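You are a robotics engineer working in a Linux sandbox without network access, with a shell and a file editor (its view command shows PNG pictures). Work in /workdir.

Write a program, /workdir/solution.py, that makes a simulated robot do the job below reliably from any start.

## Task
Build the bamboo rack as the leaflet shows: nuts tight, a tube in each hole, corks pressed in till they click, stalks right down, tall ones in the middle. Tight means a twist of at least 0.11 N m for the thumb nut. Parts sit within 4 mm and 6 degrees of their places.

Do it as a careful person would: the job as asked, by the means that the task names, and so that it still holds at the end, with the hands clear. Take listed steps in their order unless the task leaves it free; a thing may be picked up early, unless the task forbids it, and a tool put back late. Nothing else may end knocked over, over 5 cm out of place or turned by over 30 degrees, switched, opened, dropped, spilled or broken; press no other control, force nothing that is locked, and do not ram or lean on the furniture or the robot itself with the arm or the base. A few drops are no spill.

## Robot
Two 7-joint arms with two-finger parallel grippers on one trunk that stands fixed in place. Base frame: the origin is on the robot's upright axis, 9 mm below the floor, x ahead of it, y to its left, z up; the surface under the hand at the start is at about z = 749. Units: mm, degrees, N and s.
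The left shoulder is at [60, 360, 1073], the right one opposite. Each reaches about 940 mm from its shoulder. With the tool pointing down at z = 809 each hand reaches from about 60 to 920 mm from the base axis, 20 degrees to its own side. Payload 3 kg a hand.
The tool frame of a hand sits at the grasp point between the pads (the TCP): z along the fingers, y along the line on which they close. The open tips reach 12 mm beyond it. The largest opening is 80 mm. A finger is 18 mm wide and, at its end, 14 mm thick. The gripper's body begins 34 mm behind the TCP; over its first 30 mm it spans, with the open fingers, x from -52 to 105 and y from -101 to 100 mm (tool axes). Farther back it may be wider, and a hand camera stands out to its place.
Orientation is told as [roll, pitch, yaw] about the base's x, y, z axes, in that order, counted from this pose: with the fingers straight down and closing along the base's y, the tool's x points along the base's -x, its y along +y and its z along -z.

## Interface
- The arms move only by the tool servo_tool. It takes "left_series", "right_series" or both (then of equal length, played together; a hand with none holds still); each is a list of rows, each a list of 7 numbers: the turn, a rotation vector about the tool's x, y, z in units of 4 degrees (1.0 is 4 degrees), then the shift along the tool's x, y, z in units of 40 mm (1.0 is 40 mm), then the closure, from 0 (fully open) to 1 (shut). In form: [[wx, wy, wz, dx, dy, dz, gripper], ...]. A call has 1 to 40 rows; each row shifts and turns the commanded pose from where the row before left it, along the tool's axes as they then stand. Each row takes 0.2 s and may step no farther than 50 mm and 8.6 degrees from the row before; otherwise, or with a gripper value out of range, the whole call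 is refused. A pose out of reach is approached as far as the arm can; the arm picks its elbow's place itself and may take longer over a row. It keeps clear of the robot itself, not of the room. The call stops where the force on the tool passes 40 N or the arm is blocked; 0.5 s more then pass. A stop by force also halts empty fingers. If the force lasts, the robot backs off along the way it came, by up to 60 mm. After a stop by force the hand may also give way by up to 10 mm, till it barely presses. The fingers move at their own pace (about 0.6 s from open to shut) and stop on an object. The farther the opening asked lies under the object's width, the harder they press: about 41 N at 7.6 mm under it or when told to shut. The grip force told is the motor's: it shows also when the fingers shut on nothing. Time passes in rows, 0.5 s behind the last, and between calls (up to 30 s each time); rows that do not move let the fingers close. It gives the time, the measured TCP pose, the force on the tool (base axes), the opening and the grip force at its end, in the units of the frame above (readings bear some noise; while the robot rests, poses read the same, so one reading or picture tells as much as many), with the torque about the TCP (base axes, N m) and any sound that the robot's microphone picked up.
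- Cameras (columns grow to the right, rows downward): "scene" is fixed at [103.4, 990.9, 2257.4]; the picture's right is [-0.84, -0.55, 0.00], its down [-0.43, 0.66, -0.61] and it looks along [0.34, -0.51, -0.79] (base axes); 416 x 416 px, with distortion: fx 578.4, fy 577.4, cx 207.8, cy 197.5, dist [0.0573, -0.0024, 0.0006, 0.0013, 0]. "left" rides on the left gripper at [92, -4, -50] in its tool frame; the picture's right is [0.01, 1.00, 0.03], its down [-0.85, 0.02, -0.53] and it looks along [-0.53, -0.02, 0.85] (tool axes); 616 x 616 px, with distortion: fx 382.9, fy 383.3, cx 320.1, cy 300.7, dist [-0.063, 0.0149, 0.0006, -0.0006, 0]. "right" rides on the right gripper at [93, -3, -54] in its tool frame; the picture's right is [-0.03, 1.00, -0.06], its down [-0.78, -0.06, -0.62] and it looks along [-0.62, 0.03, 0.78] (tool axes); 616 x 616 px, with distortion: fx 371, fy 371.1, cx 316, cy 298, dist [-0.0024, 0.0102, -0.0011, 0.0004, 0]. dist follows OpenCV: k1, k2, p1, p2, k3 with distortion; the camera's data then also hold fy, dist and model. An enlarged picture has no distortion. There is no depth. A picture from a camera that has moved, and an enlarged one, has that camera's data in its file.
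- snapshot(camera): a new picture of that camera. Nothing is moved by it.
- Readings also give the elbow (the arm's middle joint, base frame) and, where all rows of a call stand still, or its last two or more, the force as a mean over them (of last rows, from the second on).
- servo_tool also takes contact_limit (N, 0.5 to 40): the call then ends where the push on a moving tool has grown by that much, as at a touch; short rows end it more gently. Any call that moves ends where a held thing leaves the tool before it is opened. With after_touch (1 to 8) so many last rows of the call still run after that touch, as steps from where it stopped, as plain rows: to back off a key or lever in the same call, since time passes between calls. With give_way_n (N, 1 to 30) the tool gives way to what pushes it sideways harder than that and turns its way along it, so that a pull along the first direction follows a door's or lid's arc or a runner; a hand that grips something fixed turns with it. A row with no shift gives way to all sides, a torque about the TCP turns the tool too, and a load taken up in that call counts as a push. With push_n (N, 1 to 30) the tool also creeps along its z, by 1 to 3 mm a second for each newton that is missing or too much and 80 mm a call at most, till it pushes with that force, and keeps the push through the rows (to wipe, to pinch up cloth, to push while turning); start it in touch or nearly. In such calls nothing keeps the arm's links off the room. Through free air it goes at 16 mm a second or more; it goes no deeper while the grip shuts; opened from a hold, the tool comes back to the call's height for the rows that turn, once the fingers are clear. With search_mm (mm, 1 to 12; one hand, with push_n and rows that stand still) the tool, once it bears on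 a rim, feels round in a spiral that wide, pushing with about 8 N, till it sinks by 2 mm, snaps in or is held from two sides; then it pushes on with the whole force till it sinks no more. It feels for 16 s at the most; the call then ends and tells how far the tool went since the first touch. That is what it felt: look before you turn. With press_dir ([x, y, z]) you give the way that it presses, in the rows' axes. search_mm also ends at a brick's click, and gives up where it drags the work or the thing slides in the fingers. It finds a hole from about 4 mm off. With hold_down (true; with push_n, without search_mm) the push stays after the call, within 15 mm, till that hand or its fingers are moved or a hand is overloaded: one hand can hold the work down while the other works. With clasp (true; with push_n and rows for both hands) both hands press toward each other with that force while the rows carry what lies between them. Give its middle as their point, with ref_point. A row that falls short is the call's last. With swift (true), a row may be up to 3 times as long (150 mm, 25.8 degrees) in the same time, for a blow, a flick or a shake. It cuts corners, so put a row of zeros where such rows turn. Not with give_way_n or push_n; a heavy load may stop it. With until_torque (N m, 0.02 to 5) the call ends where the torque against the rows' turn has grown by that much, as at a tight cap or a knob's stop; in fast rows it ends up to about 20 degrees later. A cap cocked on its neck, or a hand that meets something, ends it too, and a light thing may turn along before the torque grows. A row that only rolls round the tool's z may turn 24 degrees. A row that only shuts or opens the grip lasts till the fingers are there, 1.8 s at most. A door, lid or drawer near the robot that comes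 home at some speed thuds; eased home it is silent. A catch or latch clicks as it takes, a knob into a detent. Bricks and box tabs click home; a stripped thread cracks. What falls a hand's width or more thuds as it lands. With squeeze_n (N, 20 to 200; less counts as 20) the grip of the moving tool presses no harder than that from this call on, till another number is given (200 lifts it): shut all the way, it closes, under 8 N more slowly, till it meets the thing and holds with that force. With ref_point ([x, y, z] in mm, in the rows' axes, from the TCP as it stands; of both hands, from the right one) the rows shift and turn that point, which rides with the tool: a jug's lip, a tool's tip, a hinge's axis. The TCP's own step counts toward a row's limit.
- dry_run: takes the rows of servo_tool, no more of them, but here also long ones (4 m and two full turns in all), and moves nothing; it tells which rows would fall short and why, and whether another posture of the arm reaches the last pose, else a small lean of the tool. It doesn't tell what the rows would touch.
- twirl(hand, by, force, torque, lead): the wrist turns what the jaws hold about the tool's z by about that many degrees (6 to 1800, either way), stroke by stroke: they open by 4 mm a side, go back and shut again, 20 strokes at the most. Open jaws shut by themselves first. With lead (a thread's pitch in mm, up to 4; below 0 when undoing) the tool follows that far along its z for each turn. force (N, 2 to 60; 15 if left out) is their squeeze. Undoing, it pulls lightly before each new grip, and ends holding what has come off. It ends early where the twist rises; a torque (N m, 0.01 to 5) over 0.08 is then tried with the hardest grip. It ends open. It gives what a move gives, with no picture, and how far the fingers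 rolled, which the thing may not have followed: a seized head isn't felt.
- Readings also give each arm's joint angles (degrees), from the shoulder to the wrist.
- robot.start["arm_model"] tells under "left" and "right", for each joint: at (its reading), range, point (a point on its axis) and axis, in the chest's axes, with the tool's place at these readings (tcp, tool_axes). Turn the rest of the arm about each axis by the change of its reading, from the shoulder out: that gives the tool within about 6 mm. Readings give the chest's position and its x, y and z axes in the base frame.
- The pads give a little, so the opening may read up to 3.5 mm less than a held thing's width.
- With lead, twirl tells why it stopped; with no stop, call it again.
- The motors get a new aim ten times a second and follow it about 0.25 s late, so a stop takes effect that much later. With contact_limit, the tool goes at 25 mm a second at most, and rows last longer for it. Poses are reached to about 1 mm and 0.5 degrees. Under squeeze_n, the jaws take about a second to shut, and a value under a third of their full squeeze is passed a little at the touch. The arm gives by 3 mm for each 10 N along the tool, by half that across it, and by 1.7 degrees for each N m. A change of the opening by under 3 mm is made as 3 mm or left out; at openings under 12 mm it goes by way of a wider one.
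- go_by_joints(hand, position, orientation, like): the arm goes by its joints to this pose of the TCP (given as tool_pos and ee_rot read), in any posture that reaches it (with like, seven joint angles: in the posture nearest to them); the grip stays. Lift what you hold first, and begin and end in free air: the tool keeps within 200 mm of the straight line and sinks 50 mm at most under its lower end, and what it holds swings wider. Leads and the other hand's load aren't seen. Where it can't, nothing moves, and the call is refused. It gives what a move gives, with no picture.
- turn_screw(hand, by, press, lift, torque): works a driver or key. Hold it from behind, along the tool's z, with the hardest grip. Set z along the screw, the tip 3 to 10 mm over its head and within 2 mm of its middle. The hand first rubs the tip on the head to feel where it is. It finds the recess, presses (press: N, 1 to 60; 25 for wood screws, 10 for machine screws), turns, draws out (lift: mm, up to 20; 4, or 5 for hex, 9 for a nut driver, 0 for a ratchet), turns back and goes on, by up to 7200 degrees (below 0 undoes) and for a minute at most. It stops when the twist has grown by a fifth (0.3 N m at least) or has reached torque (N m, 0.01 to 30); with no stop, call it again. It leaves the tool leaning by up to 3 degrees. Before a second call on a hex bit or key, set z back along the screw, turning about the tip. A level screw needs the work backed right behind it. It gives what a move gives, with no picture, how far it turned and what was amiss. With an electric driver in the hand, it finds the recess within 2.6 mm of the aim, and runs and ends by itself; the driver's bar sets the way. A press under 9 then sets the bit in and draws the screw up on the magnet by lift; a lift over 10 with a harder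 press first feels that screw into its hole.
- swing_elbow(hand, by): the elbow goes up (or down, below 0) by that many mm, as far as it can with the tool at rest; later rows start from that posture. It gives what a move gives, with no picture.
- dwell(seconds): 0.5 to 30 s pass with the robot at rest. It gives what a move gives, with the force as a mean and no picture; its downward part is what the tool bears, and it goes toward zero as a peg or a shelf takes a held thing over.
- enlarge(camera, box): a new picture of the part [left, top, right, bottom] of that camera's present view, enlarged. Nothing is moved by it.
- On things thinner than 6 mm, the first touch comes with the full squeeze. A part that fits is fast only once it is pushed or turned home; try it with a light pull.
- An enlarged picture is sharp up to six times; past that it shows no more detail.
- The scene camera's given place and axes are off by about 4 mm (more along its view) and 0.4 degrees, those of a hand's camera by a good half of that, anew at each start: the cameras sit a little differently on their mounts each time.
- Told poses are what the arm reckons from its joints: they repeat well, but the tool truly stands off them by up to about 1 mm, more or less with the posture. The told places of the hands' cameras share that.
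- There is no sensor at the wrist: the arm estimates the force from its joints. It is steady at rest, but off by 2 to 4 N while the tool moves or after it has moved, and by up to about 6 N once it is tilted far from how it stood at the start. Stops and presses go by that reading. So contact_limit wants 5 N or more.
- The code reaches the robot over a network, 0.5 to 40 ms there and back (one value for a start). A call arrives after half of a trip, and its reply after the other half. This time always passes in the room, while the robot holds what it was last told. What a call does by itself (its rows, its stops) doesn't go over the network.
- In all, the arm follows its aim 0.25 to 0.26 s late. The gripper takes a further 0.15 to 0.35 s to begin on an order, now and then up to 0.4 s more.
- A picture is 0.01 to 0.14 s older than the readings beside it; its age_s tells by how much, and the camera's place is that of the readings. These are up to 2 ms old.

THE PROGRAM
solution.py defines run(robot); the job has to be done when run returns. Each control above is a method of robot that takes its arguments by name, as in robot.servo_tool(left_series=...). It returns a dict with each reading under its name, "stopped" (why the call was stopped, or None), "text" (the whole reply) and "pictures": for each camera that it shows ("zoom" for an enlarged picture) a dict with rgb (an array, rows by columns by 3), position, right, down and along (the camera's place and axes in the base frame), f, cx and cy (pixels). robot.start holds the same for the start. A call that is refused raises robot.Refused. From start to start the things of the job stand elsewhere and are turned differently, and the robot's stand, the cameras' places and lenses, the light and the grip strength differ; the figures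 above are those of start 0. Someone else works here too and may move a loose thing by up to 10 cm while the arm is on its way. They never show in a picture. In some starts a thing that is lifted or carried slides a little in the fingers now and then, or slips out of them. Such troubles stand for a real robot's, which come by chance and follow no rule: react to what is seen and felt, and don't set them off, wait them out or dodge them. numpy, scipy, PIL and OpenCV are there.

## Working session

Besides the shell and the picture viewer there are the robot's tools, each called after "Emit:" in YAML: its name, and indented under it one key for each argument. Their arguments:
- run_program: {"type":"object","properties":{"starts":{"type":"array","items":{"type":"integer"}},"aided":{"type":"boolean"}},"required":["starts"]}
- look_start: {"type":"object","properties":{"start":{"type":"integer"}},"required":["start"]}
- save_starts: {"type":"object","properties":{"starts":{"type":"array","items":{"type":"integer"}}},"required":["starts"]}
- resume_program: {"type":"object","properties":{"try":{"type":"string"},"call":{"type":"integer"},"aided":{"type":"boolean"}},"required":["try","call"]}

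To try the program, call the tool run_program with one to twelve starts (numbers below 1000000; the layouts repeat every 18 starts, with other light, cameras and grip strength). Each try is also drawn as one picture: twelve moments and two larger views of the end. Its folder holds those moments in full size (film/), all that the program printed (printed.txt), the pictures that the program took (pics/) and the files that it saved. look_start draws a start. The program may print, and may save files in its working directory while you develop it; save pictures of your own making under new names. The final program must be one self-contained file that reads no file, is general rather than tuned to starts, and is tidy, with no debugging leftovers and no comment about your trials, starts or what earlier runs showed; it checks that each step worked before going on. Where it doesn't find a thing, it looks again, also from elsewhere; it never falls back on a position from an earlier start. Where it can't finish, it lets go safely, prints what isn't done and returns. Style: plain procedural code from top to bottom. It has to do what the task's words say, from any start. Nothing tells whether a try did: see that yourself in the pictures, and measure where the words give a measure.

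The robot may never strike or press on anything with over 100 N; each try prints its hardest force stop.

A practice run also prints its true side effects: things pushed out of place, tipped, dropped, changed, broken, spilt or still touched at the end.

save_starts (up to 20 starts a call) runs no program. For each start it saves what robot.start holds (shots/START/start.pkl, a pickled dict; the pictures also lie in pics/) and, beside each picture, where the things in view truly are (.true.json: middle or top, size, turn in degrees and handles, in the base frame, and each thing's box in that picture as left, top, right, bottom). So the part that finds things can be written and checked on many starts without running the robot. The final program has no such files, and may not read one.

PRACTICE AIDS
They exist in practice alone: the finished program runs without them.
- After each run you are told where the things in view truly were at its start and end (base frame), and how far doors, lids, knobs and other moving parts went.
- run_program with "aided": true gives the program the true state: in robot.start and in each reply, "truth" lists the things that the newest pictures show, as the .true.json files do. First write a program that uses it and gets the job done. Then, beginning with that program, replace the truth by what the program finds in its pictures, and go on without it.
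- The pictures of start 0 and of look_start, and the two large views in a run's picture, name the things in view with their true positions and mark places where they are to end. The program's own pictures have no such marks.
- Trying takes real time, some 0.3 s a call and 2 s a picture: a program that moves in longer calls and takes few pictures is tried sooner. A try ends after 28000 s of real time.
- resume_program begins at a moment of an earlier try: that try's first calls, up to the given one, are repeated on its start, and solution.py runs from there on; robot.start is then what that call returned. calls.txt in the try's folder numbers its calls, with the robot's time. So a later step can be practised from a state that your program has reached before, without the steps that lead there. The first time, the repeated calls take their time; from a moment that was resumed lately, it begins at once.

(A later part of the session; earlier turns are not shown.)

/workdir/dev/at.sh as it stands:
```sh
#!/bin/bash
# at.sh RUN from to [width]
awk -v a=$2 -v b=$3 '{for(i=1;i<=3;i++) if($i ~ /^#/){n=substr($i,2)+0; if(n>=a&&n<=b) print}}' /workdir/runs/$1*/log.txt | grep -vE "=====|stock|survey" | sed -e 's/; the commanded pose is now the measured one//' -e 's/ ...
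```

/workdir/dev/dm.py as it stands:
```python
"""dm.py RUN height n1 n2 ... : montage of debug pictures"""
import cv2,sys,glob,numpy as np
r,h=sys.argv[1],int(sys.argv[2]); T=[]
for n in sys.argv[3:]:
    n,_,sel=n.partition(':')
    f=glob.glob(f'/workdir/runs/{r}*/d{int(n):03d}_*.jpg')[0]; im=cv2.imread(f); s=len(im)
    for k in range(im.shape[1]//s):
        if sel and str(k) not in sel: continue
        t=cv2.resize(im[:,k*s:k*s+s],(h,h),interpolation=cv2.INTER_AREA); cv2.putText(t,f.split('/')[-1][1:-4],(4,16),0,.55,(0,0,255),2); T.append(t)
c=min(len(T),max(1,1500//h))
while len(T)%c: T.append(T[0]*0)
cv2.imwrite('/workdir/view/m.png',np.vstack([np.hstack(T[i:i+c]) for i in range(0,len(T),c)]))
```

```bash
cd /workdir/dev; cat src/80_steps.py
```

```text
# ---------------------------------------------------------------- the job

def lower(hand, goal, limit):
    """Lowers the tool to a pose, slowly at first and at last, until it is there or meets something."""
    depth = max(tool(hand)[2, 3] - goal[2, 3], 0)
    heights = np.unique(np.clip(np.r_[0:6:2, 6:depth - 12:5, depth - np.arange(2, 13, 2)], 0, depth))
    if not follow(hand, [shifted(goal, UP * height) for height in heights[::-1]], contact_limit=limit):
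        now.aim[hand] = at_height(goal, tool(hand)[2, 3])


def doubt(parts):
    """Forgets where some parts are, so that they are looked for anew and more closely."""
    now.parts = [other for other in now.parts if all(other is not part for part in parts)]
    now.vain, now.unsure = now.vain + [middle_of(part) for part in parts], True


def loosen(parts):
    """Drags one of the parts to where the jaws have more room, if the fingertips reach any."""
    plan = plan_drag(parts)
    doubt(parts)
    if plan:
        note("drag", plan.hand, plan.pose, plan.pull)
        travel(plan.hand, backed(shifted(plan.pose, UP * 8), APPROACH), 0)
        follow(plan.hand, [shifted(plan.pose, UP * 8)], pace=12)
        lower(plan.hand, shifted(plan.pose, -UP * 3), 6)
        pressing = shifted(now.aim[plan.hand], -UP * 2.2)
        follow(plan.hand, [pressing, shifted(pressing, plan.pull), shifted(pressing, plan.pull + UP * 25)], pace=5)


def pick_up(plan):
    """Looks at the part once more from close by, takes it and lifts it clear."""
    hand, part = plan.hand, plan.pick.body
    travel(hand, gateway(part, plan.pick.pose), plan.pick.width)
    view = look(hand)
    seen, now.unsure = sighted(part, [view]), True
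    note("sighted", part.kind, seen.score, difference(part.pose, seen.pose))
    show("pick", [view], [seen])
    if seen.score < 0.36:
        doubt([part])
        raise Setback(f"the {part.kind} is not where it was")
    grasp = seen.pose @ inverse(part.pose) @ plan.pick.pose
    follow(hand, [backed(grasp, 35)], pace=15, rest=0)
    if not follow(hand, [backed(grasp, way) for way in (6, 4, 2, 0)], pace=5, contact_limit=8):
        note("touched", miss(hand, grasp))
        if miss(hand, grasp) > 4:
            now.failed_grips.append(grasp)
            raise Setback(f"something is in the way of the {part.kind}")
        follow(hand, [shifted(grasp, UP)], pace=5)
    set_jaws(hand, 0, squeeze_n=20 if part.kind in STEM else 200)
    if not -4.5 < opening(hand) - plan.grip.width < 2:
        set_jaws(hand, plan.pick.width)
        now.failed_grips.append(grasp)
        raise Setback(f"the jaws missed the {part.kind}")
    now.held = Record(hand=hand, kind=part.kind, width=opening(hand), tries=0,
                      pose=inverse(tool(hand)) @ grasp @ inverse(plan.grip.pose),
                      origin=Record(pose=grasp, width=plan.pick.width, body=Record(**vars(seen), hover=LIFT)))
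    now.held.pose[1, 3] = inverse(plan.grip.pose)[1, 3]
    now.parts, now.unsure = [other for other in now.parts if other is not part], False
    if part.kind != "base":
        lift(hand, plan.pick.width)


def lift(hand, width):
    """Lifts a part that has just been taken; puts it back if the jaws tell that it has slid."""
    start = tool(hand)
    follow(hand, [shifted(start, UP * way) for way in (5, 15, 30, LIFT)])
    check_hold(hand)
    if opening(hand) < now.held.width - 0.8:
        kind, now.unsure = now.held.kind, True
        lower(hand, start, 6)
        release(hand, width)
        raise Setback(f"the {kind} slid in the fingers")


def release(hand, width):
    set_jaws(hand, width)
    now.held = None
    follow(hand, [backed(tool(hand), APPROACH)], pace=20)


def slide_base(plan):
    """Pinches the base between a hole and its edge and slides it to where the arms reach all of it."""
    pick_up(plan)
    follow(plan.hand, [shifted(plan.put.pose, UP)], pace=12)
    pose = held_part().pose
    now.base = thing("base", pose_of([*pose[:2, 3], now.table], turn(UP, heading(pose[:3, 0]))))
    release(plan.hand, plan.put.width)
    seen = sighted(now.base, [look(plan.hand)])
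    note("slid", seen.score, difference(now.base.pose, seen.pose) * [1, 1, 1, 57, 57, 57])
    now.base, now.unsure = (seen, False) if seen.score > 0.6 else (now.base, True)


def set_down(put):
    hand = now.held.hand
    travel(hand, gateway(put.body, put.pose))
    lower(hand, shifted(put.pose, -UP * 0.5), 6)
    if overturned(put.body):
        now.unsure = True
    else:
        now.parts.append(thing(now.held.kind, put.body.pose))
    release(hand, put.width)


def put_aside():
    """Sets the held part down at a free place, as gently as its lie in the fingers allows, or else where it was."""
    spots, now.unsure = free_spots(held_part()), True
    puts = (plan_put([placed(spot, shifted(spot.pose, UP * drop)) for spot in spots]) for drop in (0, 4, 8, 16))
    set_down(next(filter(None, puts), now.held.origin))


def search_hold(views):
    """Finds roughly how the held part lies in the fingers."""
    hand, part, group = tool(now.held.hand), held_part(), rack()
    shifts = grid(span(8, 0.7), [0], span(10, 0.7)) @ hand[:3, :3].T
    angles = span(12, 1.5) if part.kind not in PROUD else span(30 * (now.held.tries > 1), 3)
    swings = [thing(part.kind, hand @ pose_of(0, turn(Y_AXIS, angle)) @ now.held.pose) for angle in angles]
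    match = np.array([scores([body], views, shifts, group) for body in swings])
    match -= 0.004 * (np.linalg.norm(shifts, axis=1) + np.minimum(abs(angles), 12)[:, None])
    swing, shift = np.unravel_index(match.argmax(), match.shape)
    now.held.pose = inverse(hand) @ shifted(swings[swing].pose, shifts[shift])


def measure_hold(views, step):
    """Fits the held part, the rack and the part that is to take it in to the views, and notes where they are."""
    hand, host = tool(now.held.hand), host_of(step)
    in_fingers = (hand, (1.5, 0.7, 1.5), (0.5, 0.5 if step[0] in PROUD else 2, 0.5))
    on_table = (now.base.pose, (2, 2, 0.7), (0, 0, 0.5))
    (part,), others = fit([[held_part()], rack()], [in_fingers, on_table], views, (1.5, 0.8))
    base, rack_score = others[0], scores(others, views, others=[part])[0]
    taker = others.pop(list(now.mounted).index(host) + 1 if host else 0)
    loose = taker.kind in ("tube", "cork")
    if loose:
        taker, shifts = placed(taker, base.pose @ on_base(*host[1:])), grid(span(3, 0.5), span(3, 0.5), [0])
        taker.pose = shifted(taker.pose, shifts[scores([taker], views, shifts, [part, *others], 1.5).argmax()])
    play = (entry_of(step), (1, 1, 0.3), (1.0 * loose, 1.0 * loose, 0))
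    (part,), (taker,) = fit([[part], [taker]], [in_fingers, play], views, (1.2, 0.8, 0.5, 0.3), others, 1.5)
    part.score = scores([part], views, others=[taker, *others])[0]
    note("measured", part.score, difference(now.held.pose, inverse(hand) @ part.pose) * [1, 1, 1, 57, 57, 57], "rack", rack_score, difference(now.base.pose, base.pose)[[0, 1, 2, 5]] * [1, 1, 1, 57], "host", scores([taker], views, others=[part, *others])[0], (to_world(taker.pose, UP * length_of(taker.kind)) - to_world(base.pose @ on_base(*host[1:]), UP * length_of(taker.kind))) if host else "")
    show("align", views, [part, taker, *others])
    if rack_score < 0.3 and rack_score + scores([taker], views, others=[part, *others])[0] < 0.65:
        now.unsure = True
        raise Setback("the rack is not where it was")
    now.held.pose, now.base = inverse(hand) @ part.pose, base if host else taker
    if host:
        now.mounted[host] = inverse(base.pose) @ taker.pose
    return part.score


def side_views(step, work):
    """Views of the held part over its seat; the free hand looks from two sides if the other cannot see the seat."""
    hand, spots, length = now.held.hand, mouths(step), length_of(step[0])
    views = [look(hand)]
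    in_the_way = views[0].hands + [with_leaves(held_part())] * (step[0] != "tube")
    _, shown = in_sight(views[0], spots, in_the_way)
    for _ in range(1 if shown.all() and now.held.tries == 1 else 2):
        watch(OTHER[hand], spots, [tool(hand), *work], views[-1].pose[:3, 3])
        views += [look(OTHER[hand], spot + UP * length / 8, 42 + length / 6) for spot in spots]
    return register(views, [held_part()])


def line_up(step, work):
    """Brings the held part upright and exactly over its seat; gives the tool's pose at which it meets the rack."""
    hand, kind = now.held.hand, step[0]
    for _ in range(3):
        views = side_views(step, work)
        search_hold(views)
        clear = measure_hold(views, step) > 0.27
        part, entry = held_part().pose, entry_of(step)
        if kind == "rail":
            entry = entry @ pose_of(0, turn(UP, 0 if entry[:3, 0] @ part[:3, 0] > 0 else 180))
        else:
            entry[:3, :3] = turn_onto(part[:3, 2], UP) @ part[:3, :3]
        error, goal = difference(part, entry), entry @ inverse(now.held.pose)
        note("error", error * [1, 1, 1, 57, 57, 57])
        near = clear and np.hypot(*error[:2]) < 5 and np.degrees(np.linalg.norm(error[3:])) < 2.5
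        follow(hand, [shifted(goal, UP * HOVER / (1 + near))], pace=10)
        check_hold(hand)
        if near:
            return goal
    raise Setback(f"the {kind} would not line up")


def wiggle(hand, home, reach):
    """Presses a part that has caught on a rim lightly down and circles it, wider and wider, to let it slip in."""
    pressing = at_height(home, tool(hand)[2, 3] - 1.7)
    spiral = [reach * min(1, angle / 720) * turn(UP, angle)[:, 0] for angle in range(0, 1000, 45)]
    follow(hand, [shifted(pressing, aside) for aside in (*spiral, 0)], pace=10, rest=0)


def dip_in(hand, goal):
    """Dips one side of a cork into its tube, draws it to the wall in a zigzag and rights it, which centres it."""
    around, paths = obstacles() + arm_bodies(OTHER[hand], tool(OTHER[hand]), joints(OTHER[hand])), []
    for azimuth in range(0, 360, 30):
        low_side, across, _ = turn(UP, azimuth).T
        edge = (goal @ now.held.pose)[:3, 3] + held_part().solids[1][3] * low_side
        path = [pose_of(edge + out * low_side + aside * across - depth * UP, turn(across, lean)) @ shifted(goal, -edge)
                for lean, out, aside, depth in DIP]
        (angles,), (awkward,) = solve(hand, path[0][None], joints(hand))
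        room = clearance(*arm_skin(hand, shifted(path[0], UP * 5), angles, opening(hand)), around, 8)
        if room > 0 and awkward < np.inf:
            paths.append((awkward - room + 5 * path[0][2, 2] + 3 * now.chance.random() * (now.held.tries > 1), path))
    if paths:
        path = min(paths, key=lambda option: option[0])[1]
        for leg in (path[:1], path[1:2], path[2:3], path[3:]):
            if not follow(hand, leg, pace=10, contact_limit=14):
                break
    else:
        lower(hand, shifted(goal, -UP * DIP[-1][3]), 9)


def slide_in(hand, home, depth):
    """Lowers a part into its seat and wiggles it where it catches, except for a stalk that has missed its cork."""
    for reach in (1.2, 1.6, 2.0, None):
        lower(hand, shifted(home, -UP * 1.2), 9)
        short = tool(hand)[2, 3] - home[2, 3]
        missed = now.held.kind in STEM and short > depth - 6
        if short < 2.7 or not reach or missed or opening(hand) < now.held.width - 5:
            return
        note("inserted", difference(home, tool(hand)))
        wiggle(hand, home, reach)


def mount(put):
    """Takes the held part to its seat, puts it in and sees that it is there."""
    hand, step = now.held.hand, put.body.step
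    kind, depth = step[0], put.body.hover - HOVER
    now.held.tries += 1
    travel(hand, gateway(put.body, put.pose))
    goal, now.clicked = line_up(step, [put.pose, backed(put.pose, APPROACH)]), False
    if kind == "cork":
        dip_in(hand, goal)
    else:
        slide_in(hand, shifted(goal, -UP * depth), depth)
    short = tool(hand)[2, 3] - goal[2, 3] + depth
    note("inserted", difference(shifted(goal, -UP * depth), tool(hand)))
    if short > (20 if kind in GRIP_HEIGHTS else 2.7) and opening(hand) > now.held.width - 5:
        follow(hand, [shifted(tool(hand), UP * 5), shifted(goal, UP * max(HOVER, short - depth + 5))], pace=6)
        now.held.tries += TRIES * (short > depth + 3)
        raise Setback(f"the {kind} would not go in")
    if kind == "cork":
        click_in(hand)
    release(hand, put.width)
    now.unsure = not judge(step, close_ups(hand, step))


def close_ups(hand, step):
    """Views of a step's place from the hand over it and from the watching one."""
    kind, middle = step[0], middle_of(thing(step[0], now.base.pose @ on_base(*step[1:])))
    return register([look(hand), look(OTHER[hand], middle, 150 if kind == "rail" else 35 + length_of(kind) / 2)])


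def inspect(hand, step):
    """Where a mounted part stands and how far it rises above its place; it no longer counts if it has gone."""
    seen = seen_at(step, close_ups(hand, step))
    if seen.rise > PROUD[step[0]] + 4:
        del now.mounted[step]
        now.unfastened, now.unsure = None, True
        raise Setback(f"a {step[0]} has left its place")
    return seen


def click_in(hand):
    """Presses on a cork harder and harder until it clicks or the fingers slide down it, then eases off."""
    start = tool(hand)
    for _ in range(14):
        if not now.clicked and now.read[hand + "_contact_force"][2] < 31 and miss(hand, start) < 7:
            follow(hand, [shifted(now.aim[hand], -2 * UP)], pace=1.5, rest=0)
    follow(hand, [at_height(now.aim[hand], tool(hand)[2, 3] - 0.5)], pace=4)


def go_over(step, height, width):
    """Brings the handier tool, pointing down, over a mounted part, to work that high above its foot; gives the hand."""
    part = thing(step[0], pose_of((now.base.pose @ now.mounted[step] @ on_base(0, PROUD[step[0]]))[:3, 3]))
    grip = Record(pose=pose_of(UP * height, tool_axes()), width=width)
    around = [body for body in obstacles() if np.linalg.norm(body.pose[:3, 3] - part.pose[:3, 3]) > 10]
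    ways = [(easiest(stance, around), hand) for hand in HANDS for stance in stances(hand, part, [grip])]
    ways = [(way.cost + miss(hand, way.pose) / 100, hand, way.pose) for way, hand in ways if way.cost < np.inf]
    if not ways:
        now.unsure = True
        raise Setback(f"a {step[0]} is out of reach")
    _, hand, pose = min(ways)
    travel(hand, backed(pose, 22), width and width + 10)
    work = [pose @ pose_of(0, turn(UP, spin)) for spin in (range(0, 360, 45) if step[0] == "nut" else (0,))]
    watch(OTHER[hand], part.pose[None, :3, 3], work, camera_at(hand, tool(hand)).pose[:3, 3])
    return hand


def upright_over(hand, part, height):
    """The tool's pose, turned as it is and pointing straight down, at a height above a part's foot."""
    return pose_of(part.pose[:3, 3] + UP * height, tool_axes(yaw=now.read[hand + "_ee_rot"][2]))


def press_cork(step):
    """Presses a cork in with the shut fingertips until it clicks."""
    height = length_of("cork") + TIP
    hand, now.clicked = go_over(step, height, 0), False
    touch = upright_over(hand, inspect(hand, step), height)
    lower(hand, backed(touch, -2), 8)
    click_in(hand)
    follow(hand, [backed(touch, 30)], pace=15)
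    if not now.clicked:
        cork = inspect(hand, step)
        if cork.rise > 1.4 or cork.score < 0.65:
            raise Setback("a cork would not click")


def track_rack(hand, step):
    """Takes a hand off a nut and finds the rack again; gives the angle by which the rack has turned along."""
    set_jaws(hand, 34)
    follow(hand, [backed(tool(hand), 24)], pace=12)
    views, start = [look(hand), look(OTHER[hand])], now.base.pose
    guesses = [start @ on_base(step[1], 0) @ pose_of(0, turn(UP, -angle)) @ on_base(-step[1], 0)
               for angle in (0, 7, 14)]
    base = best_of([sighted(thing("base", guess), views, all_but(now.base), 12) for guess in guesses])[0]
    note("tracked", base.score, difference(start, base.pose)[[0, 1, 5]] * [1, 1, 57])
    if base.score < 0.45:
        now.unsure = True
        raise Setback("the rack has moved")
    now.base = base
    return -np.degrees(difference(start, base.pose)[5])


def wrench(hand):
    """Turns a seated nut on a little with the hardest grip; gives the twist, which falls away as the jaws open."""
    set_jaws(hand, 0, squeeze_n=200)
    follow(hand, [now.aim[hand] @ pose_of(0, turn(UP, angle)) for angle in (2.5, 5, 7.5)])
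    loaded = now.read[hand + "_wrist_torque"][2]
    set_jaws(hand, 30)
    note("twist", float(loaded - now.read[hand + "_wrist_torque"][2]))
    return loaded - now.read[hand + "_wrist_torque"][2]


def tighten(step):
    """Twirls a nut down its rod with a light grip, then wrenches it until it feels tight twice, or very clearly."""
    grip = next(way for way in grips("nut") if way.lean == 0)
    hand, seated, felt = go_over(step, grip.pose[2, 3], grip.width), 0, 0
    for _ in range(14):
        nut = inspect(hand, step)
        grasp = upright_over(hand, nut, grip.pose[2, 3])
        follow(hand, [backed(grasp, 15), grasp], pace=5, contact_limit=9)
        if seated and nut.rise < 2.5:
            for _ in range(3):
                twist = wrench(hand) if felt < 2 else 0
                felt += (twist > TWIST) + (twist > 1.6 * TWIST)
            seated = seated - 1 if twist > TWIST / 5 else 0
            if felt + (track_rack(hand, step) > 2.5) >= 2:
                return
            continue
        if seated and nut.rise > 4:
            call("twirl", hand=hand, by=-120, torque=0.08)
        seated = 3 if call("twirl", hand=hand, by=1800, lead=PITCH, torque=0.08)["stopped"] else 0
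        track_rack(hand, step)
    raise Setback("a nut would not go tight")


def advance():
    """Does the next thing that the job needs."""
    seats = open_seats()
    checkpoint([seat.step for seat in seats])
    if not now.scenery:
        survey()
    elif now.unsure:
        take_stock()
    elif now.unfastened:
        fasten = tighten if now.unfastened[0] == "nut" else press_cork
        fasten(now.unfastened)
        now.unfastened = None
    elif now.held:
        if now.held.tries < TRIES and (put := plan_put(seats)):
            mount(put)
        else:
            put_aside()
    elif not now.mounted and (plan := plan_base()):
        slide_base(plan)
    elif plan := plan_step(seats):
        note("plan", plan.pick.body.kind, plan.hand, "lean", plan.grip.lean, plan.grip.pose[:3, 3], "pick", plan.pick.pose, plan.pick.width, plan.pick.cost, "put", plan.put.pose, plan.put.width, plan.put.cost, hasattr(plan.put.body, "step"))
        pick_up(plan)
        deliver = mount if hasattr(plan.put.body, "step") else set_down
        deliver(plan.put)
    else:
        loosen(parts_for(seats))
        raise Setback(f"no {seats[0].kind} can be taken")


def undone():
    """What the job still lacks, and how often."""
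    lacking = [f"{step[0]} not in its place" for step in STEPS if step not in now.mounted]
    return Counter(lacking + ([f"{now.unfastened[0]} not fast"] if now.unfastened else []))


def build():
    """Works until the job is done or no longer gets on; then lets go and takes the hands away."""
    fruitless, fewest = 0, len(STEPS)
    while undone() and fruitless < PATIENCE:
        try:
            advance()
        except (Setback, now.robot.Refused) as setback:
            print("Trying again:", setback)
            note("SETBACK", setback)
            now.setbacks += 1
        fruitless += 1
        if sum(undone().values()) < fewest:
            fruitless, now.setbacks, fewest = 0, 0, sum(undone().values())
    with suppress(Setback, now.robot.Refused):
        if now.held:
            put_aside()
    for hand in HANDS:
        with suppress(Setback, now.robot.Refused):
            retire(hand)
    lacking = "; ".join(f"{count} x {what}" for what, count in undone().items())
    print(f"Not done: {lacking}" if lacking else "The rack is built.")


def run(robot):
    start = robot.start
    vars(now).update(robot=robot, read=dict(start), arms=start["arm_model"], closure=dict.fromkeys(HANDS, 0.0),
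                     chest=pose_of(start["chest position"], np.transpose(start["chest axes"])), scale=1.0, table=745.0,
                     camera_error=dict.fromkeys(HANDS, np.eye(4)), scenery=[], rests=[], parts=[], mounted={},
                     held=None, unfastened=None, unsure=False, clicked=False,
                     vain=[], failed_grips=[], setbacks=0, chance=np.random.default_rng(0))
    now.base = thing("base", pose_of([700, 0, now.table]))
    now.aim = {hand: tool(hand) for hand in HANDS}
    now.lens = {hand: make_view(start["pictures"][hand], hand, []) for hand in HANDS}
    now.camera = {hand: inverse(tool(hand)) @ now.lens[hand].pose for hand in HANDS}
    build()
```

```bash
cd /workdir/dev; bash at.sh 049_start118 489 545 | cut -c1-520
```

```text
#489  r 16 [[CL 14]] -> [582.7 -137.8 862.5] e[4.7 3.4 1.9] F[-0.8 0.2 1.1] w0.0 st 11: the force on the tool passed its limit at 87 N (the readings are from after the st
#489 inserted [5 3.51 2.72 -0.08 0.14 -0]
#490  r 2 [] -> [582.8 -138.7 859.7] e[0.1 -0.9 -0.8] F[-1.4 0.5 1.5] w0.0 heard: thud, thud
#491  r 2 [] -> [582.9 -139 857.3] e[0.2 -1 -1] F[-1.2 0.6 2] w0.0 
#492  r 2 [] -> [583.1 -138.7 856.7] e[0.3 -0.4 0.7] F[-1.2 0.5 3] w0.0 
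#493  r 2 [] -> [583.3 -138.7 856.3] e[0.5 -0.4 2.3] F[-2.3 -0.2 7.7] w0.0 
#494  r 2 [] -> [583.6 -138.8 855.9] e[0.8 -0.5 3.9] F[-3.6 -0.5 10.4] w0.0 
#495  r 2 [] -> [583.7 -138.9 855.7] e[0.9 -0.6 5.7] F[-5.2 -1.4 14.6] w0.0 
#496  r 2 [] -> [583.6 -138.8 855.5] e[0.8 -0.5 7.5] F[-5.4 -2.8 18.1] w0.0 
#497  r 3 [] -> [583.7 -138.9 856.2] e[0.9 -0.6 1.2] F[-2.3 0.1 5.8] w0.0 
#498  r 2 [] -> [583.3 -138.7 857.2] e[0.5 -0.4 2.2] F[-1.6 0.1 3.7] w41.2 
#499  r 4 [] -> [577.7 -139.6 911.7] e[0 0.1 -0.2] F[-0.7 0.6 0.1] w41.2 
#501 registered False 0.08 [-6 6]
#501 in place [cork -75 99.4] 0.04 [-2.91 -2.86 -0.16 -0.16 0.11 0]
#501 pic 52 check
#502  l 14 [] -> [378.7 519.7 1148.5] e[-1.3 -0.3 -1.5] F[0.4 -0.5 0.1] w79.5 
#503  l 4 [] -> [380.4 519.7 1149.5] e[0.4 -0.3 -0.5] F[-0.2 -0.8 -0.6] w79.5 
#504  r 5 [] -> [616.9 -36.4 1028.8] e[-0.1 0.5 -0.8] F[-0.9 -0.1 -0.2] w41.2 
#505  r 4 [] -> [617 -36.5 1028.7] e[-0 0.4 -0.9] F[-0.8 -0.1 0.4] w80.0 
#507  r 5 [] -> [708.2 -138 1054] e[0.4 -0.1 -0.2] F[-0.7 -0.2 1] w80.0 
#508  r 4 [] -> [708.2 -137.8 1054.2] e[0.4 0.1 -0] F[-0.7 0.3 1.4] w80.0 
#510  r 13 [] -> [663.9 -197.4 1038.3] e[-0.2 -0.7 -0.5] F[0.3 -0.4 0.3] w80.0 
#511  r 4 [] -> [664 -197.1 1038.5] e[-0.1 -0.4 -0.3] F[-0.3 0.2 0.2] w80.0 
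#513  r 9 [] -> [569 -326.1 1038.3] e[0.1 0.8 -0.1] F[1 1.3 0.4] w80.0 
#514  r 4 [] -> [569.5 -326.9 1039.1] e[0.6 -0 0.7] F[0.7 1.7 0.4] w80.0 
#516  r 6 [] -> [731.5 -375.3 1054.7] e[-0.4 0.8 1.2] F[0.1 0.6 1] w80.0 
#517  r 4 [] -> [732.9 -376.9 1052.7] e[1 -0.8 -0.8] F[0.3 0.9 0.6] w80.0 
#519  r 13 [] -> [729.9 -453.9 1037.5] e[-0.3 -0.5 -0.2] F[0 1.7 1.8] w80.0 
#520  r 4 [] -> [730 -453.8 1037.9] e[-0.2 -0.4 0.2] F[-0.2 1.2 2.1] w80.0 
#522  r 13 [] -> [380.2 -520.5 1149.7] e[0.2 -0.5 -0.3] F[-0.2 0.4 0.4] w80.0 
#523  r 4 [] -> [380.2 -520.3 1150.2] e[0.2 -0.3 0.2] F[-1.2 0.5 0.6] w80.0 
#524  l 19 [] -> [621.7 -31.5 1030.8] e[-0.1 0.2 -0.2] F[-0.2 -0.2 -0.3] w79.5 
#525  l 4 [] -> [621.2 -31.9 1030.8] e[-0.6 -0.2 -0.2] F[-0.8 -1.1 0.3] w79.5 
#527  l 5 [] -> [686.9 83.2 1053.7] e[-0.2 0.5 -0.2] F[0.6 -1.8 1.3] w79.5 
#528  l 4 [] -> [687.8 82.5 1053.9] e[0.7 -0.2 -0] F[0.2 -1.6 1.3] w79.5 
#530  l 13 [] -> [664.9 130.3 1040.6] e[0.5 -0.7 -0.2] F[0.3 -0.9 0.1] w79.5 
#531  l 4 [] -> [664.5 130.7 1041.2] e[0.1 -0.3 0.4] F[-0.3 -1.8 0.3] w79.5 
#533  l 9 [] -> [573.3 258.9 1041.3] e[-0.2 0.6 0.6] F[-1.4 -0.2 -0.4] w79.5 
#534  l 4 [] -> [573.5 257.5 1040.9] e[0 -0.8 0.2] F[-2.3 0.4 0.2] w79.5 
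#536  l 6 [] -> [727.4 310.6 1051.8] e[0.3 -0.6 -1.1] F[1.3 -2.2 0.8] w79.5 
#537  l 4 [] -> [727.3 310.7 1053.5] e[0.2 -0.5 0.6] F[1.1 -2.6 1.1] w79.5 
#539  l 13 [] -> [732.5 378.1 1039.3] e[-0.5 0.2 -0.2] F[-0.5 -0.7 0.9] w79.5 
#540  l 4 [] -> [732.8 377.9 1039.5] e[-0.2 -0 0] F[-0.8 -0.8 1.1] w79.5 
#541 rack 0.52 <[615.8 -78 739.9] z[0 0 1] x41>
#541 in place [cork -75 99.4] 0.16 [-3.31 2.44 -2.72 -0.29 0.38 0]
#541 pic 53 check
#542  l 13 [] -> [380.2 519.6 1151.9] e[0.2 -0.4 1.9] F[1.2 -0.2 1.8] w79.5 
#543  l 4 [] -> [381.1 520.4 1150.4] e[1.1 0.4 0.4] F[0.8 -0.3 0.5] w79.5 
#544  r 18 [] -> [541.9 38.7 1135] e[0.4 0.6 -1] F[0.1 0.3 1] w80.0 
#545  r 4 [] -> [542.5 37.9 1136.5] e[1 -0.2 0.5] F[0.7 1 0.7] w80.0 
```

```bash
cd /workdir/dev; cat src/70_moves.py; grep -n "DIP" -A4 src/10_head.py
```

```text
# ---------------------------------------------------------------- moving and looking

def rest_pose(hand):
    """Where a hand waits: aside, or over its half of the table if it holds something."""
    if load_of(hand):
        return drawn_in(hand, pose_of([680, now.base.pose[1, 3] + 340 * SIDE[hand], now.table + 370], tool_axes()))
    return pose_of([380, SIDE[hand] * 520, 1150], tool_axes())


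def passes(hand, way):
    """Whether a way keeps clear of the other arm."""
    other = OTHER[hand]
    bodies = arm_bodies(other, tool(other), joints(other)) + ([with_leaves(held_part())] if load_of(other) else [])
    margin = clearance(*arm_skin(hand, tool(hand), joints(hand), 80, load_of(hand)), bodies, 45) - 8
    return all(clearance(*arm_skin(hand, pose, angles, 80, load_of(hand)), bodies, margin) >= margin
               for pose, angles in way)


def retire(hand):
    if miss(hand, rest_pose(hand)) > 20:
        travel(hand, rest_pose(hand))


def straighten(hand, pose, posture):
    """Puts an arm that has drifted out of its posture back into it, high over a pose."""
    height = np.array([now.table + 380])
    follow(hand, [ladder(hand, tool(hand), joints(hand), height)[0][0]])
    high, posture = ladder(hand, pose, posture, height)[0]
    with suppress(now.robot.Refused):
        call("go_by_joints", hand=hand, position=high[:3, 3].tolist(), orientation=orientation_of(high),
             like=posture.tolist())


def travel(hand, goal, width=None, make_room=True):
    """Takes a hand through free air to a pose; the other arm makes room first."""
    over, down = route(hand, goal, max(opening(hand), width or 0))
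    if make_room and not passes(hand, over + down):
        travel(OTHER[hand], rest_pose(OTHER[hand]), make_room=False)
    follow(hand, [pose for pose, _ in over], pace=20 if load_of(hand) else 44, rest=0)
    check_hold(hand)
    if miss(hand, over[-1][0]) > 15 or abs(joints(hand) - over[-1][1]).max() > 45:
        note("drifted", miss(hand, over[-1][0]), joints(hand), over[-1][1])
        straighten(hand, *over[-1])
        down = sum(route(hand, goal, max(opening(hand), width or 0)), [])
    follow(hand, [pose for pose, _ in down], width, rest=max(1, 4 - len(down)))
    check_hold(hand)
    if miss(hand, goal) > 5:
        raise Setback("the arm fell short")


def check_hold(hand):
    """Raises a setback if what the hand held has left it."""
    if load_of(hand) and opening(hand) < now.held.width - 5:
        kind, now.held, now.unsure = now.held.kind, None, True
        raise Setback(f"the {kind} slipped out")


def look(hand, point=None, radius=0):
    """A view from a hand's camera; with a radius, enlarged to that many mm around the point."""
    hands = [gripper(tool(h), opening(h)) for h in HANDS]
    if not radius:
        return make_view(now.robot.snapshot(camera=hand)["pictures"][hand], hand, hands)
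    lens = camera_at(hand, tool(hand))
    half = np.clip(radius / pixel_size(lens, point), lens.size / 12, lens.size / 2 - 1)
    middle = np.clip(project(lens, point), half, lens.size - half)
    box = np.r_[middle - half, middle + half].astype(int).tolist()
    return make_view(now.robot.enlarge(camera=hand, box=box)["pictures"]["zoom"], hand, hands)


def camera_at(hand, pose):
    return placed(now.lens[hand], pose @ now.camera[hand] @ now.camera_error[hand])


def look_from(hand, point, azimuth, elevation, distance, radius=0):
    pose = drawn_in(hand, view_pose(hand, point, azimuth, elevation, distance))
    travel(hand, shifted(pose, UP * max(0, now.table + 290 - pose[2, 3])), 80)
    return look(hand, point, radius)


def find_base():
    """Looks over the table until the base shows; gives its rough place and the views taken."""
    views = []
    for aside, hand in product((0, 250, -250), HANDS):
        aim = np.array([710, 80 + aside + 60 * SIDE[hand], now.table])
        views.append(look_from(hand, aim, -35 * SIDE[hand], 55, 520))
        found = [board for view in views[-2:]
                 for board in find_boards("base", [view], aim, (250, 400), [now.table], resize=True)]
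        if hand == HANDS[-1] and found and best_of(found)[0].score > 0.6:
            return best_of(found)[0], views
    raise Setback("the base is nowhere to be seen")


def mat_middle(hand):
    return np.array([740, now.middle + 290 * SIDE[hand], now.table])


def overview():
    """Views of the table from many sides, taken by the free hands."""
    views = []
    for hand in HANDS[::-1]:
        if not load_of(hand):
            retire(OTHER[hand])
            for aside, azimuth, elevation, distance in SURVEY:
                aim = mat_middle(hand) + SIDE[hand] * aside * Y_AXIS
                views.append(look_from(hand, aim, SIDE[hand] * azimuth, elevation, distance))
    return views


def survey():
    """Looks at the whole table, calibrates the cameras on it and finds everything."""
    now.base, views = find_base()
    now.middle = now.base.pose[1, 3]
    views += overview()
    points = calibrate(views)
    now.scale = now.base.scale
    base, shifts = thing("base", now.base.pose), grid(span(24, 2), span(24, 2), span(30, 2))
    base = placed(base, shifted(base.pose, shifts[scores([base], views, shifts, spacing=8.0).argmax()]))
    now.base = refined(base, views, 4, (0, 0, 3), spacing=4.0, resize=True)
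    if now.base.score < 0.5:
        raise Setback("the base is not where it seemed to be")
    now.table = now.base.pose[2, 3]
    centre, reach = np.array([780, now.base.pose[1, 3], now.table]), (300, 640)
    rails = find_boards("rail", views, centre, reach, [now.table + 17.5], resize=True)
    now.parts = [rail for rail in rails[:1] if rail.score > 0.6]
    now.scale = now.parts[0].scale if now.parts else now.scale
    now.base = refined(thing("base", now.base.pose), views, 1, (0, 0, 1), spacing=4.0)
    now.table_edge = find_table_edge(views, now.base.pose[:3, 3])
    now.scenery = find_leaflet(points, views)
    for holder, hand in (("tube holder", "left"), ("stalk holder", "right")):
        mat = find_mat(holder, views, mat_middle(hand))
        now.scenery += mat
        if mat and holder == "tube holder":
            now.rests = [thing(kind, mat[0].pose) for kind in ("blocks", "pegs")]
    for kind in ("short stalk", "tube", "cork", "sleeve", "nut"):
        find_missing(kind, views, centre, reach)
    note("survey", now.scale, now.table, [(body.kind, body.pose, body.score) for body in all_but()])
    show("survey", views[3:7:3] + views[9:13:3], all_but())


def missing(kind):
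    """How many parts of a kind are unaccounted for; both kinds of stalk count together."""
    kinds = STEM if kind in STEM else (kind,)
    known = [part.kind for part in now.parts] + [name for name, _, _ in now.mounted]
    return sum(step[0] in kinds for step in STEPS) - sum(name in kinds for name in known)


def look_closer(part):
    """A small part as enlarged views from several sides show it, in a list that is empty if it is not there."""
    point, views = middle_of(part), []
    hand = min(HANDS, key=lambda hand: np.linalg.norm(point - shoulder(hand)))
    retire(OTHER[hand])
    for azimuth, elevation in ((-65, 55), (0, 48), (0, 85), (65, 55)):
        with suppress(Setback):
            views.append(look_from(hand, point, heading(point - shoulder(hand)) + azimuth, elevation, 400, 120))
    found = seen_closely(part, views)
    note("closer", part.kind, part.pose, part.score, [(seen.pose, seen.score) for seen in found])
    show("closer", views, found)
    now.vain += [] if found else [point]
    return found


def find_missing(kind, views, centre, reach):
    """Adds the parts of a kind that are unaccounted for to the loose parts, as far as they can be found."""
    if missing(kind) > 0 and kind == "rail":
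        heights = now.table + np.arange(0, ROD_TOP, 5)
        now.parts += [rail for rail in find_boards(kind, views, centre, reach, heights)[:1] if rail.score > 0.55]
    elif missing(kind) > 0 and kind in HOLDER:
        now.parts += find_long(kind, views, centre, reach, all_but(), missing(kind))
    elif missing(kind) > 0:
        for part in find_small(kind, views, centre, reach, all_but(), missing(kind)):
            if missing(kind) > 0 and plausible(part, views, all_but()):
                now.parts += [part] if credit(part) > 0.65 and tilt(part.pose) < 1 else look_closer(part)
    sort_stalks(views)


def sighted(body, views, others=None, reach=8.0):
    """A resting body, found again near where it was."""
    others, middle = others or all_but(body), pose_of(middle_of(body))
    shifts = grid(span(reach, 0.7), span(reach, 0.7), [0])
    yaws = span(4, 1.0) if body.kind in ("base", "rail", "mat") or tilt(body.pose) > 20 else [0]
    turned = [placed(body, middle @ pose_of(0, turn(UP, yaw)) @ inverse(middle) @ body.pose) for yaw in yaws]
    match = np.array([scores([one], views, shifts, others, 3.0) for one in turned])
    match = match - 0.002 * np.linalg.norm(shifts, axis=1)
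    yaw, shift = np.unravel_index(match.argmax(), match.shape)
    body = placed(body, shifted(turned[yaw].pose, shifts[shift]))
    body = fit([[body]], [(middle, (2, 2, 0.3), (0, 0, 2))], views, (1.5, 0.8, 0.5, 0.3), others)[0][0]
    body.score = scores([body], views, others=others)[0]
    return body


def true_up(view, others, sideways):
    """Turns a view a little so that it shows the rack at the right height, and with sideways at the right place."""
    shifts = grid(span(5, 0.5), span(7, 0.5), [0])
    for _ in range(2):
        points = shown_edges(view, rack(), 2.5, others)[0]
        match = scores(rack(), [view], shifts @ view.pose[:3, :3].T, others, 2.5)
        match = match - 0.025 * np.linalg.norm(shifts, axis=1)
        if len(points) > 20:
            right, down, _ = shifts[match.argmax()] / to_local(view.pose, points)[:, 2].mean()
            view.pose = view.pose @ advanced(np.eye(4), np.array([0, 0, 0, down, -right * sideways, 0]))
            note("trued", shifts[match.argmax()][:2], float(match.max())) if abs(shifts[match.argmax()]).max() > 1 else None


def register(views, others=()):
    """Finds the rack roughly in the working hand's view and the watching hand's, whose aim may be a little off."""
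    shifts, start = grid(span(6, 0.5), span(6, 0.5), [0]), now.base
    match = scores(rack(), views[:1], shifts, others)
    plain = match.max() > 0.55 and len(shown_edges(views[0], rack(), 2.0, others)[0]) > 200
    if plain:
        now.base = placed(start, shifted(start.pose, shifts[match.argmax()]))
    for view in views[1:]:
        true_up(view, others, plain)
    if not plain:
        now.base = placed(start, shifted(start.pose, shifts[scores(rack(), views, shifts, others).argmax()]))
    note("registered", plain, float(match.max()), difference(start.pose, now.base.pose)[:2])
    return views


def find_rack(views):
    """Finds the rack again, also if it has been moved."""
    base = sighted(now.base, views)
    if base.score < 0.5:
        kind, height = ("rail", RAIL_FOOT) if ("rail", 0, RAIL_FOOT) in now.mounted else ("base", 0)
        for board in find_boards(kind, views, now.base.pose[:3, 3], (250, 250), [now.table + height * now.scale])[:1]:
            yaw = heading(board.pose[:3, 0] * np.sign(board.pose[:3, 0] @ now.base.pose[:3, 0]))
            if board.score > 0.35:
                now.base = thing("base", pose_of([*board.pose[:2, 3], now.table], turn(UP, yaw)))
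        base = sighted(now.base, views)
    note("rack", base.score, base.pose)
    if base.score < 0.4:
        raise Setback("the rack is nowhere to be seen")
    now.base = base


def seen_at(step, views):
    """The part of a step as the views show it in its place or above that, with how far it rises above it."""
    others = [now.base] + [body for other, body in zip(now.mounted, rack()[1:]) if other != step]
    depth = ENTRY[step[0]] - step[2]
    part = thing(step[0], entry_of(step) @ on_base(0, -depth))
    shifts = grid(span(3, 0.75), span(3, 0.75), np.r_[np.arange(-2, 9, 0.5), np.arange(9, depth + 2)])
    match = scores([part], views, shifts, others) - np.minimum(0.003 * np.linalg.norm(shifts, axis=1), 0.05)
    seen = placed(part, shifted(part.pose, shifts[match.argmax()]))
    seen = refined(seen, views, 1, 1, others, reaches=(1.2, 0.8, 0.5, 0.3))
    plain = seen.score > (0.56 if step[0] in ("sleeve", "rail", "cork") else 0.35)
    seen.rise = seen.pose[2, 3] - part.pose[2, 3] if plain else np.inf
    note("in place", step, seen.score, difference(part.pose, seen.pose) * [1, 1, 1, 57, 57, 57])
    show("check", views[:3], [seen] + others)
    return seen


def judge(step, views):
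    """Counts the part of a step as mounted, or as loose if it is stuck above its place; tells whether it shows."""
    seen = seen_at(step, views)
    if seen.rise < 3 + PROUD.get(step[0], 0) and tilt(seen.pose) < (1 if step[0] == "rail" else 5):
        now.mounted[step] = inverse(now.base.pose) @ entry_of(step) @ on_base(0, step[2] - ENTRY[step[0]])
        fast = step[0] not in PROUD or (step[0] == "cork" and now.clicked)
        now.unfastened = None if fast else step
    elif seen.rise < np.inf:
        now.parts.append(seen)
    return seen.rise < np.inf


def take_stock():
    """Looks at the table anew and brings what is known of the rack and the loose parts up to date."""
    views = overview()
    find_rack(views)
    if not now.held:
        now.parts = [seen for seen in [sighted(part, views, reach=3.0) for part in now.parts] if seen.score > 0.42]
        for seat in open_seats():
            if missing(seat.kind) > 0:
                judge(seat.step, views)
        for kind in ("rail", "short stalk", "tube", "cork", "sleeve", "nut"):
            find_missing(kind, views, np.array([740, now.middle, now.table]), (340, 640))
    note("stock", [(body.kind, body.pose, body.score) for body in now.parts])
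    show("stock", views[1::3], all_but())
    now.unsure = False


def watch(hand, spots, work, eye):
    """Puts a hand where its camera sees some spots from another side than an eye does.

    The other hand is to work there in the given poses. After setbacks, other viewpoints get a chance.
    """
    other, point = OTHER[hand], spots.mean(0)
    worker = [body for pose, angles in zip(work, solve(other, np.array(work), joints(other))[0])
              for body in arm_bodies(other, pose, angles)]
    rises = (-10, 8, 30, 50) if now.held and now.held.kind in STEM else (-10, 8)
    marks = np.vstack([spots + rise * UP for rise in rises])
    opaque = [body for body in obstacles() if body.kind in (*STEM, "cork") and distance_to(body, spots).min() > 5]
    places = product(range(0, 360, 15), (20, 32), (340, 420, 520))
    poses = [tool(hand)] + [view_pose(hand, point, *place) for place in places]
    angles, costs = postures(hand, poses)
    costs += now.chance.random(len(costs)) * min(2 * now.setbacks, 6)
    for k in np.flatnonzero(np.isfinite(costs)):
        lens = camera_at(hand, poses[k])
        toward = point - lens.pose[:3, 3]
        unseen = abs(project(lens, marks) / lens.size - 0.5).max(1) > 0.42
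        unseen |= hidden(marks, lens.pose[:3, 3], opaque + [worker[0], gripper(poses[k], 80)])
        costs[k] += (24 * unseen.mean() + 10 * (unit(toward * [1, 1, 0]) @ unit(point - eye)) ** 2
                     + np.linalg.norm(toward) / 150 + (k > 0) * (1.5 + abs(angles[k] - joints(hand)).max() / 100))
    for k in np.argsort(costs)[:np.isfinite(costs).sum()]:
        skin = arm_skin(hand, poses[k], angles[k], 80)
        if clearance(*skin, obstacles(), 30) >= 30 and clearance(*skin, worker, 55) >= 55:
            if k == 0 or passes(hand, sum(route(hand, poses[k], 80), [])):
                note("watch", hand, k, costs[k], poses[k])
                return travel(hand, poses[k], 80) if k else None
    retire(hand)


93:DIP = ((14, -2.6, 0, -1), (14, -2.6, 0, 3.5), (14, 0, 0, 4), (14, 0.4, 1.5, 4.5), (14, 0.4, 1.5, 4.5),
94-       (14, 0.7, -1.5, 5), (14, 0.7, -1.5, 5), (14, 1, 1.5, 5.4), (14, 1, 1.5, 5.4),
95-       (12, 1.4, -1, 5.7), (5, 1.8, 0, 5.8), (0, 0.3, 0, 5.8))
96-# The part that takes another in, where that is not the base.
97-HOST = {"tube": "rail", "cork": "tube", **dict.fromkeys(STEM, "cork")}
```

```bash
cd /workdir/dev; grep -n "#489 \." ../runs/049_start118/log.txt; sed -n 485,492p ../runs/049_start118/calls.txt | cut -c1-400; python3 dm.py 049_start118 380 51 52; ls ../runs/049_start118/film
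```

```text
617:      1154 #489 . servo r 16 [[contact_limit 14]] -> [582.7 -137.8 862.5] e[4.7 3.4 1.9] F[-0.8 0.2 1.1] w0.0 stopped in row 11 (right hand): the force on the tool passed its limit at 87 N (the readings are from after the stop); the commanded pose is now the measured one
485 1146.5 s servo_tool
486 1149.0 s servo_tool
487 1149.9 s servo_tool
488 1150.8 s servo_tool
489 1153.5 s servo_tool
490 1154.4 s servo_tool
491 1155.4 s servo_tool
492 1156.3 s servo_tool
00_0s.png
01_34s.png
02_120s.png
03_175s.png
04_253s.png
05_464s.png
06_839s.png
07_1151s.png
08_1423s.png
09_1662s.png
10_2047s.png
11_2329s.png
```

View /workdir/view/m.png

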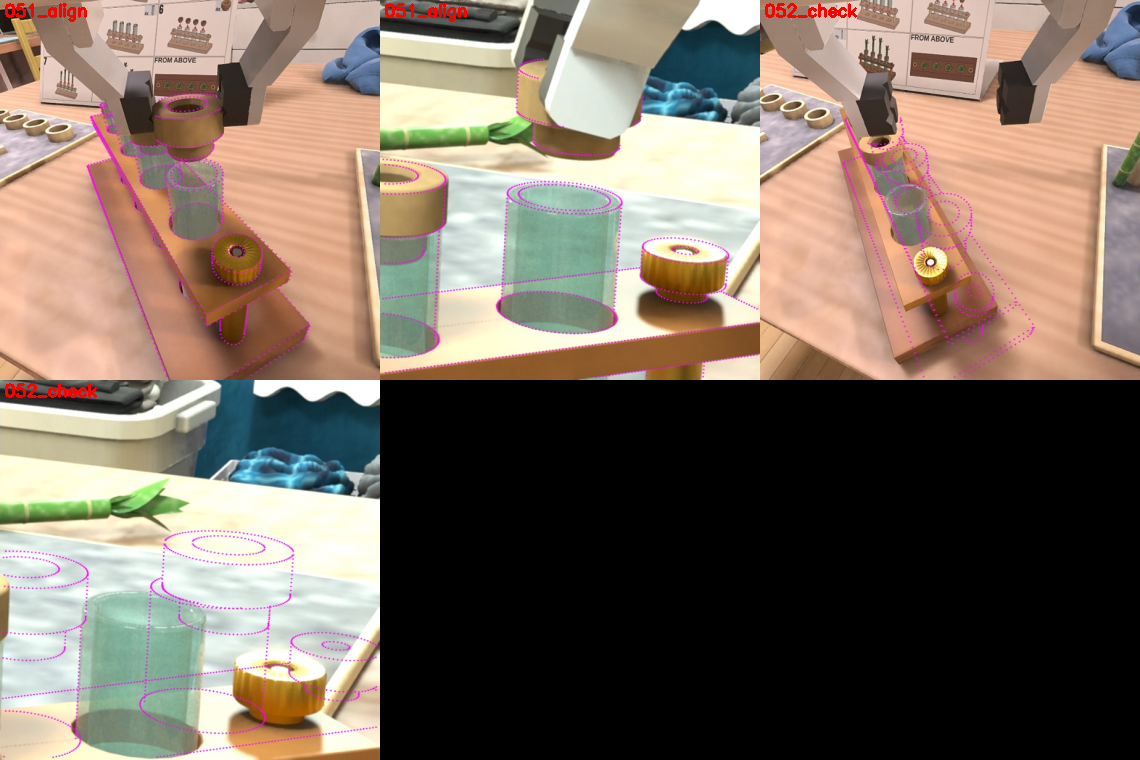

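```bash
cd /workdir/dev; bash at.sh 049_start118 541 592 | grep -v "^#[0-9]*  [lr] [0-9]* \[\] .*w\(80.0\|79.5\)" | cut -c1-420; python3 dm.py 049_start118 380 53 54 55 56 57 58 59
```

```text
#541 rack 0.52 <[615.8 -78 739.9] z[0 0 1] x41>
#541 in place [cork -75 99.4] 0.16 [-3.31 2.44 -2.72 -0.29 0.38 0]
#541 pic 53 check
#555 closer cork <[652.7 -43.6 862.6] z[0 0 -1] x180> 0.61 []
#555 pic 54 closer
#567 closer cork <[615.9 -77.2 862.6] z[0 0 -1] x180> 0.58 []
#567 pic 55 closer
#579 closer cork <[688.8 -11.9 862.7] z[0 0 -1] x180> 0.52 [[<[688.6 -11.9 863] z[0 0 -1] x180> 0.56]]
#579 pic 56 closer
#579 plan cork left lean -110 [-3.01 0 4.89] pick <[690.1 -9.32 858.1] z[-0.47 -0.81 -0.34] x-120> 41.7 8.99 put <[577.2 46.1 760.1] z[0 0 -1] x149> 41.7 14.1 False
#581  l 4 [] -> [715.5 35.5 876.8] e[-0.4 0.1 -0.2] F[-0.4 -0.1 -0.9] w41.5 
#582 sighted cork 0.52 [0.38 -0.03 -0.07 0 0 -0.02]
#582 pic 58 pick
#583  l 2 [] -> [706.9 18.5 870.5] e[-0.5 -0.3 0.5] F[-0.5 2 -0.2] w41.5 
#584  l 10 [[CL 8]] -> [690.1 -9.1 858] e[-0.4 0.3 -0.1] F[-0.6 0.2 -0.9] w41.5 
#585  l 2 [[squeeze_n 200]] -> [690.1 -9.1 858.1] e[-0.3 0.2 0] F[-0.4 0.2 -0.7] w25.2 
#586  l 5 [] -> [690 -8.5 906.5] e[-0.1 0.6 0.4] F[-1.4 0.4 -0.8] w25.2 
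#587  l 34 [] -> [577.7 47.3 860.2] e[0.5 1.2 0.1] F[1.2 1.6 2.4] w25.2 
#588  l 4 [] -> [576.2 45.8 784.7] e[-1 -0.3 -0.4] F[-0.5 -0.4 -1.5] w25.2 
#589  l 12 [[CL 6]] -> [577.3 46.7 760.1] e[0.1 0.6 0.5] F[-1.1 0.1 1.2] w25.2 
#590  l 2 [] -> [577.3 46.7 760.1] e[0 0.4 0.3] F[-0.5 -1.3 0.1] w42.3 
#591  l 4 [] -> [576.4 46.1 814.7] e[-0.7 -0.8 -0.4] F[-1.1 -0.1 0.9] w42.3 
#592  l 19 [] -> [380.4 520.2 1150.2] e[0.4 0.2 0.2] F[-0.1 0.1 0.6] w42.3 Traceback (most recent call last):
  File "/workdir/dev/dm.py", line 6, in <module>
    f=glob.glob(f'/workdir/runs/{r}*/d{int(n):03d}_*.jpg')[0]; im=cv2.imread(f); s=len(im)
      ~~~~~~~~~~~~~~~~~~~~~~~~~~~~~~~~~~~~~~~~~~~~~~~~~~~~^^^
IndexError: list index out of range
```

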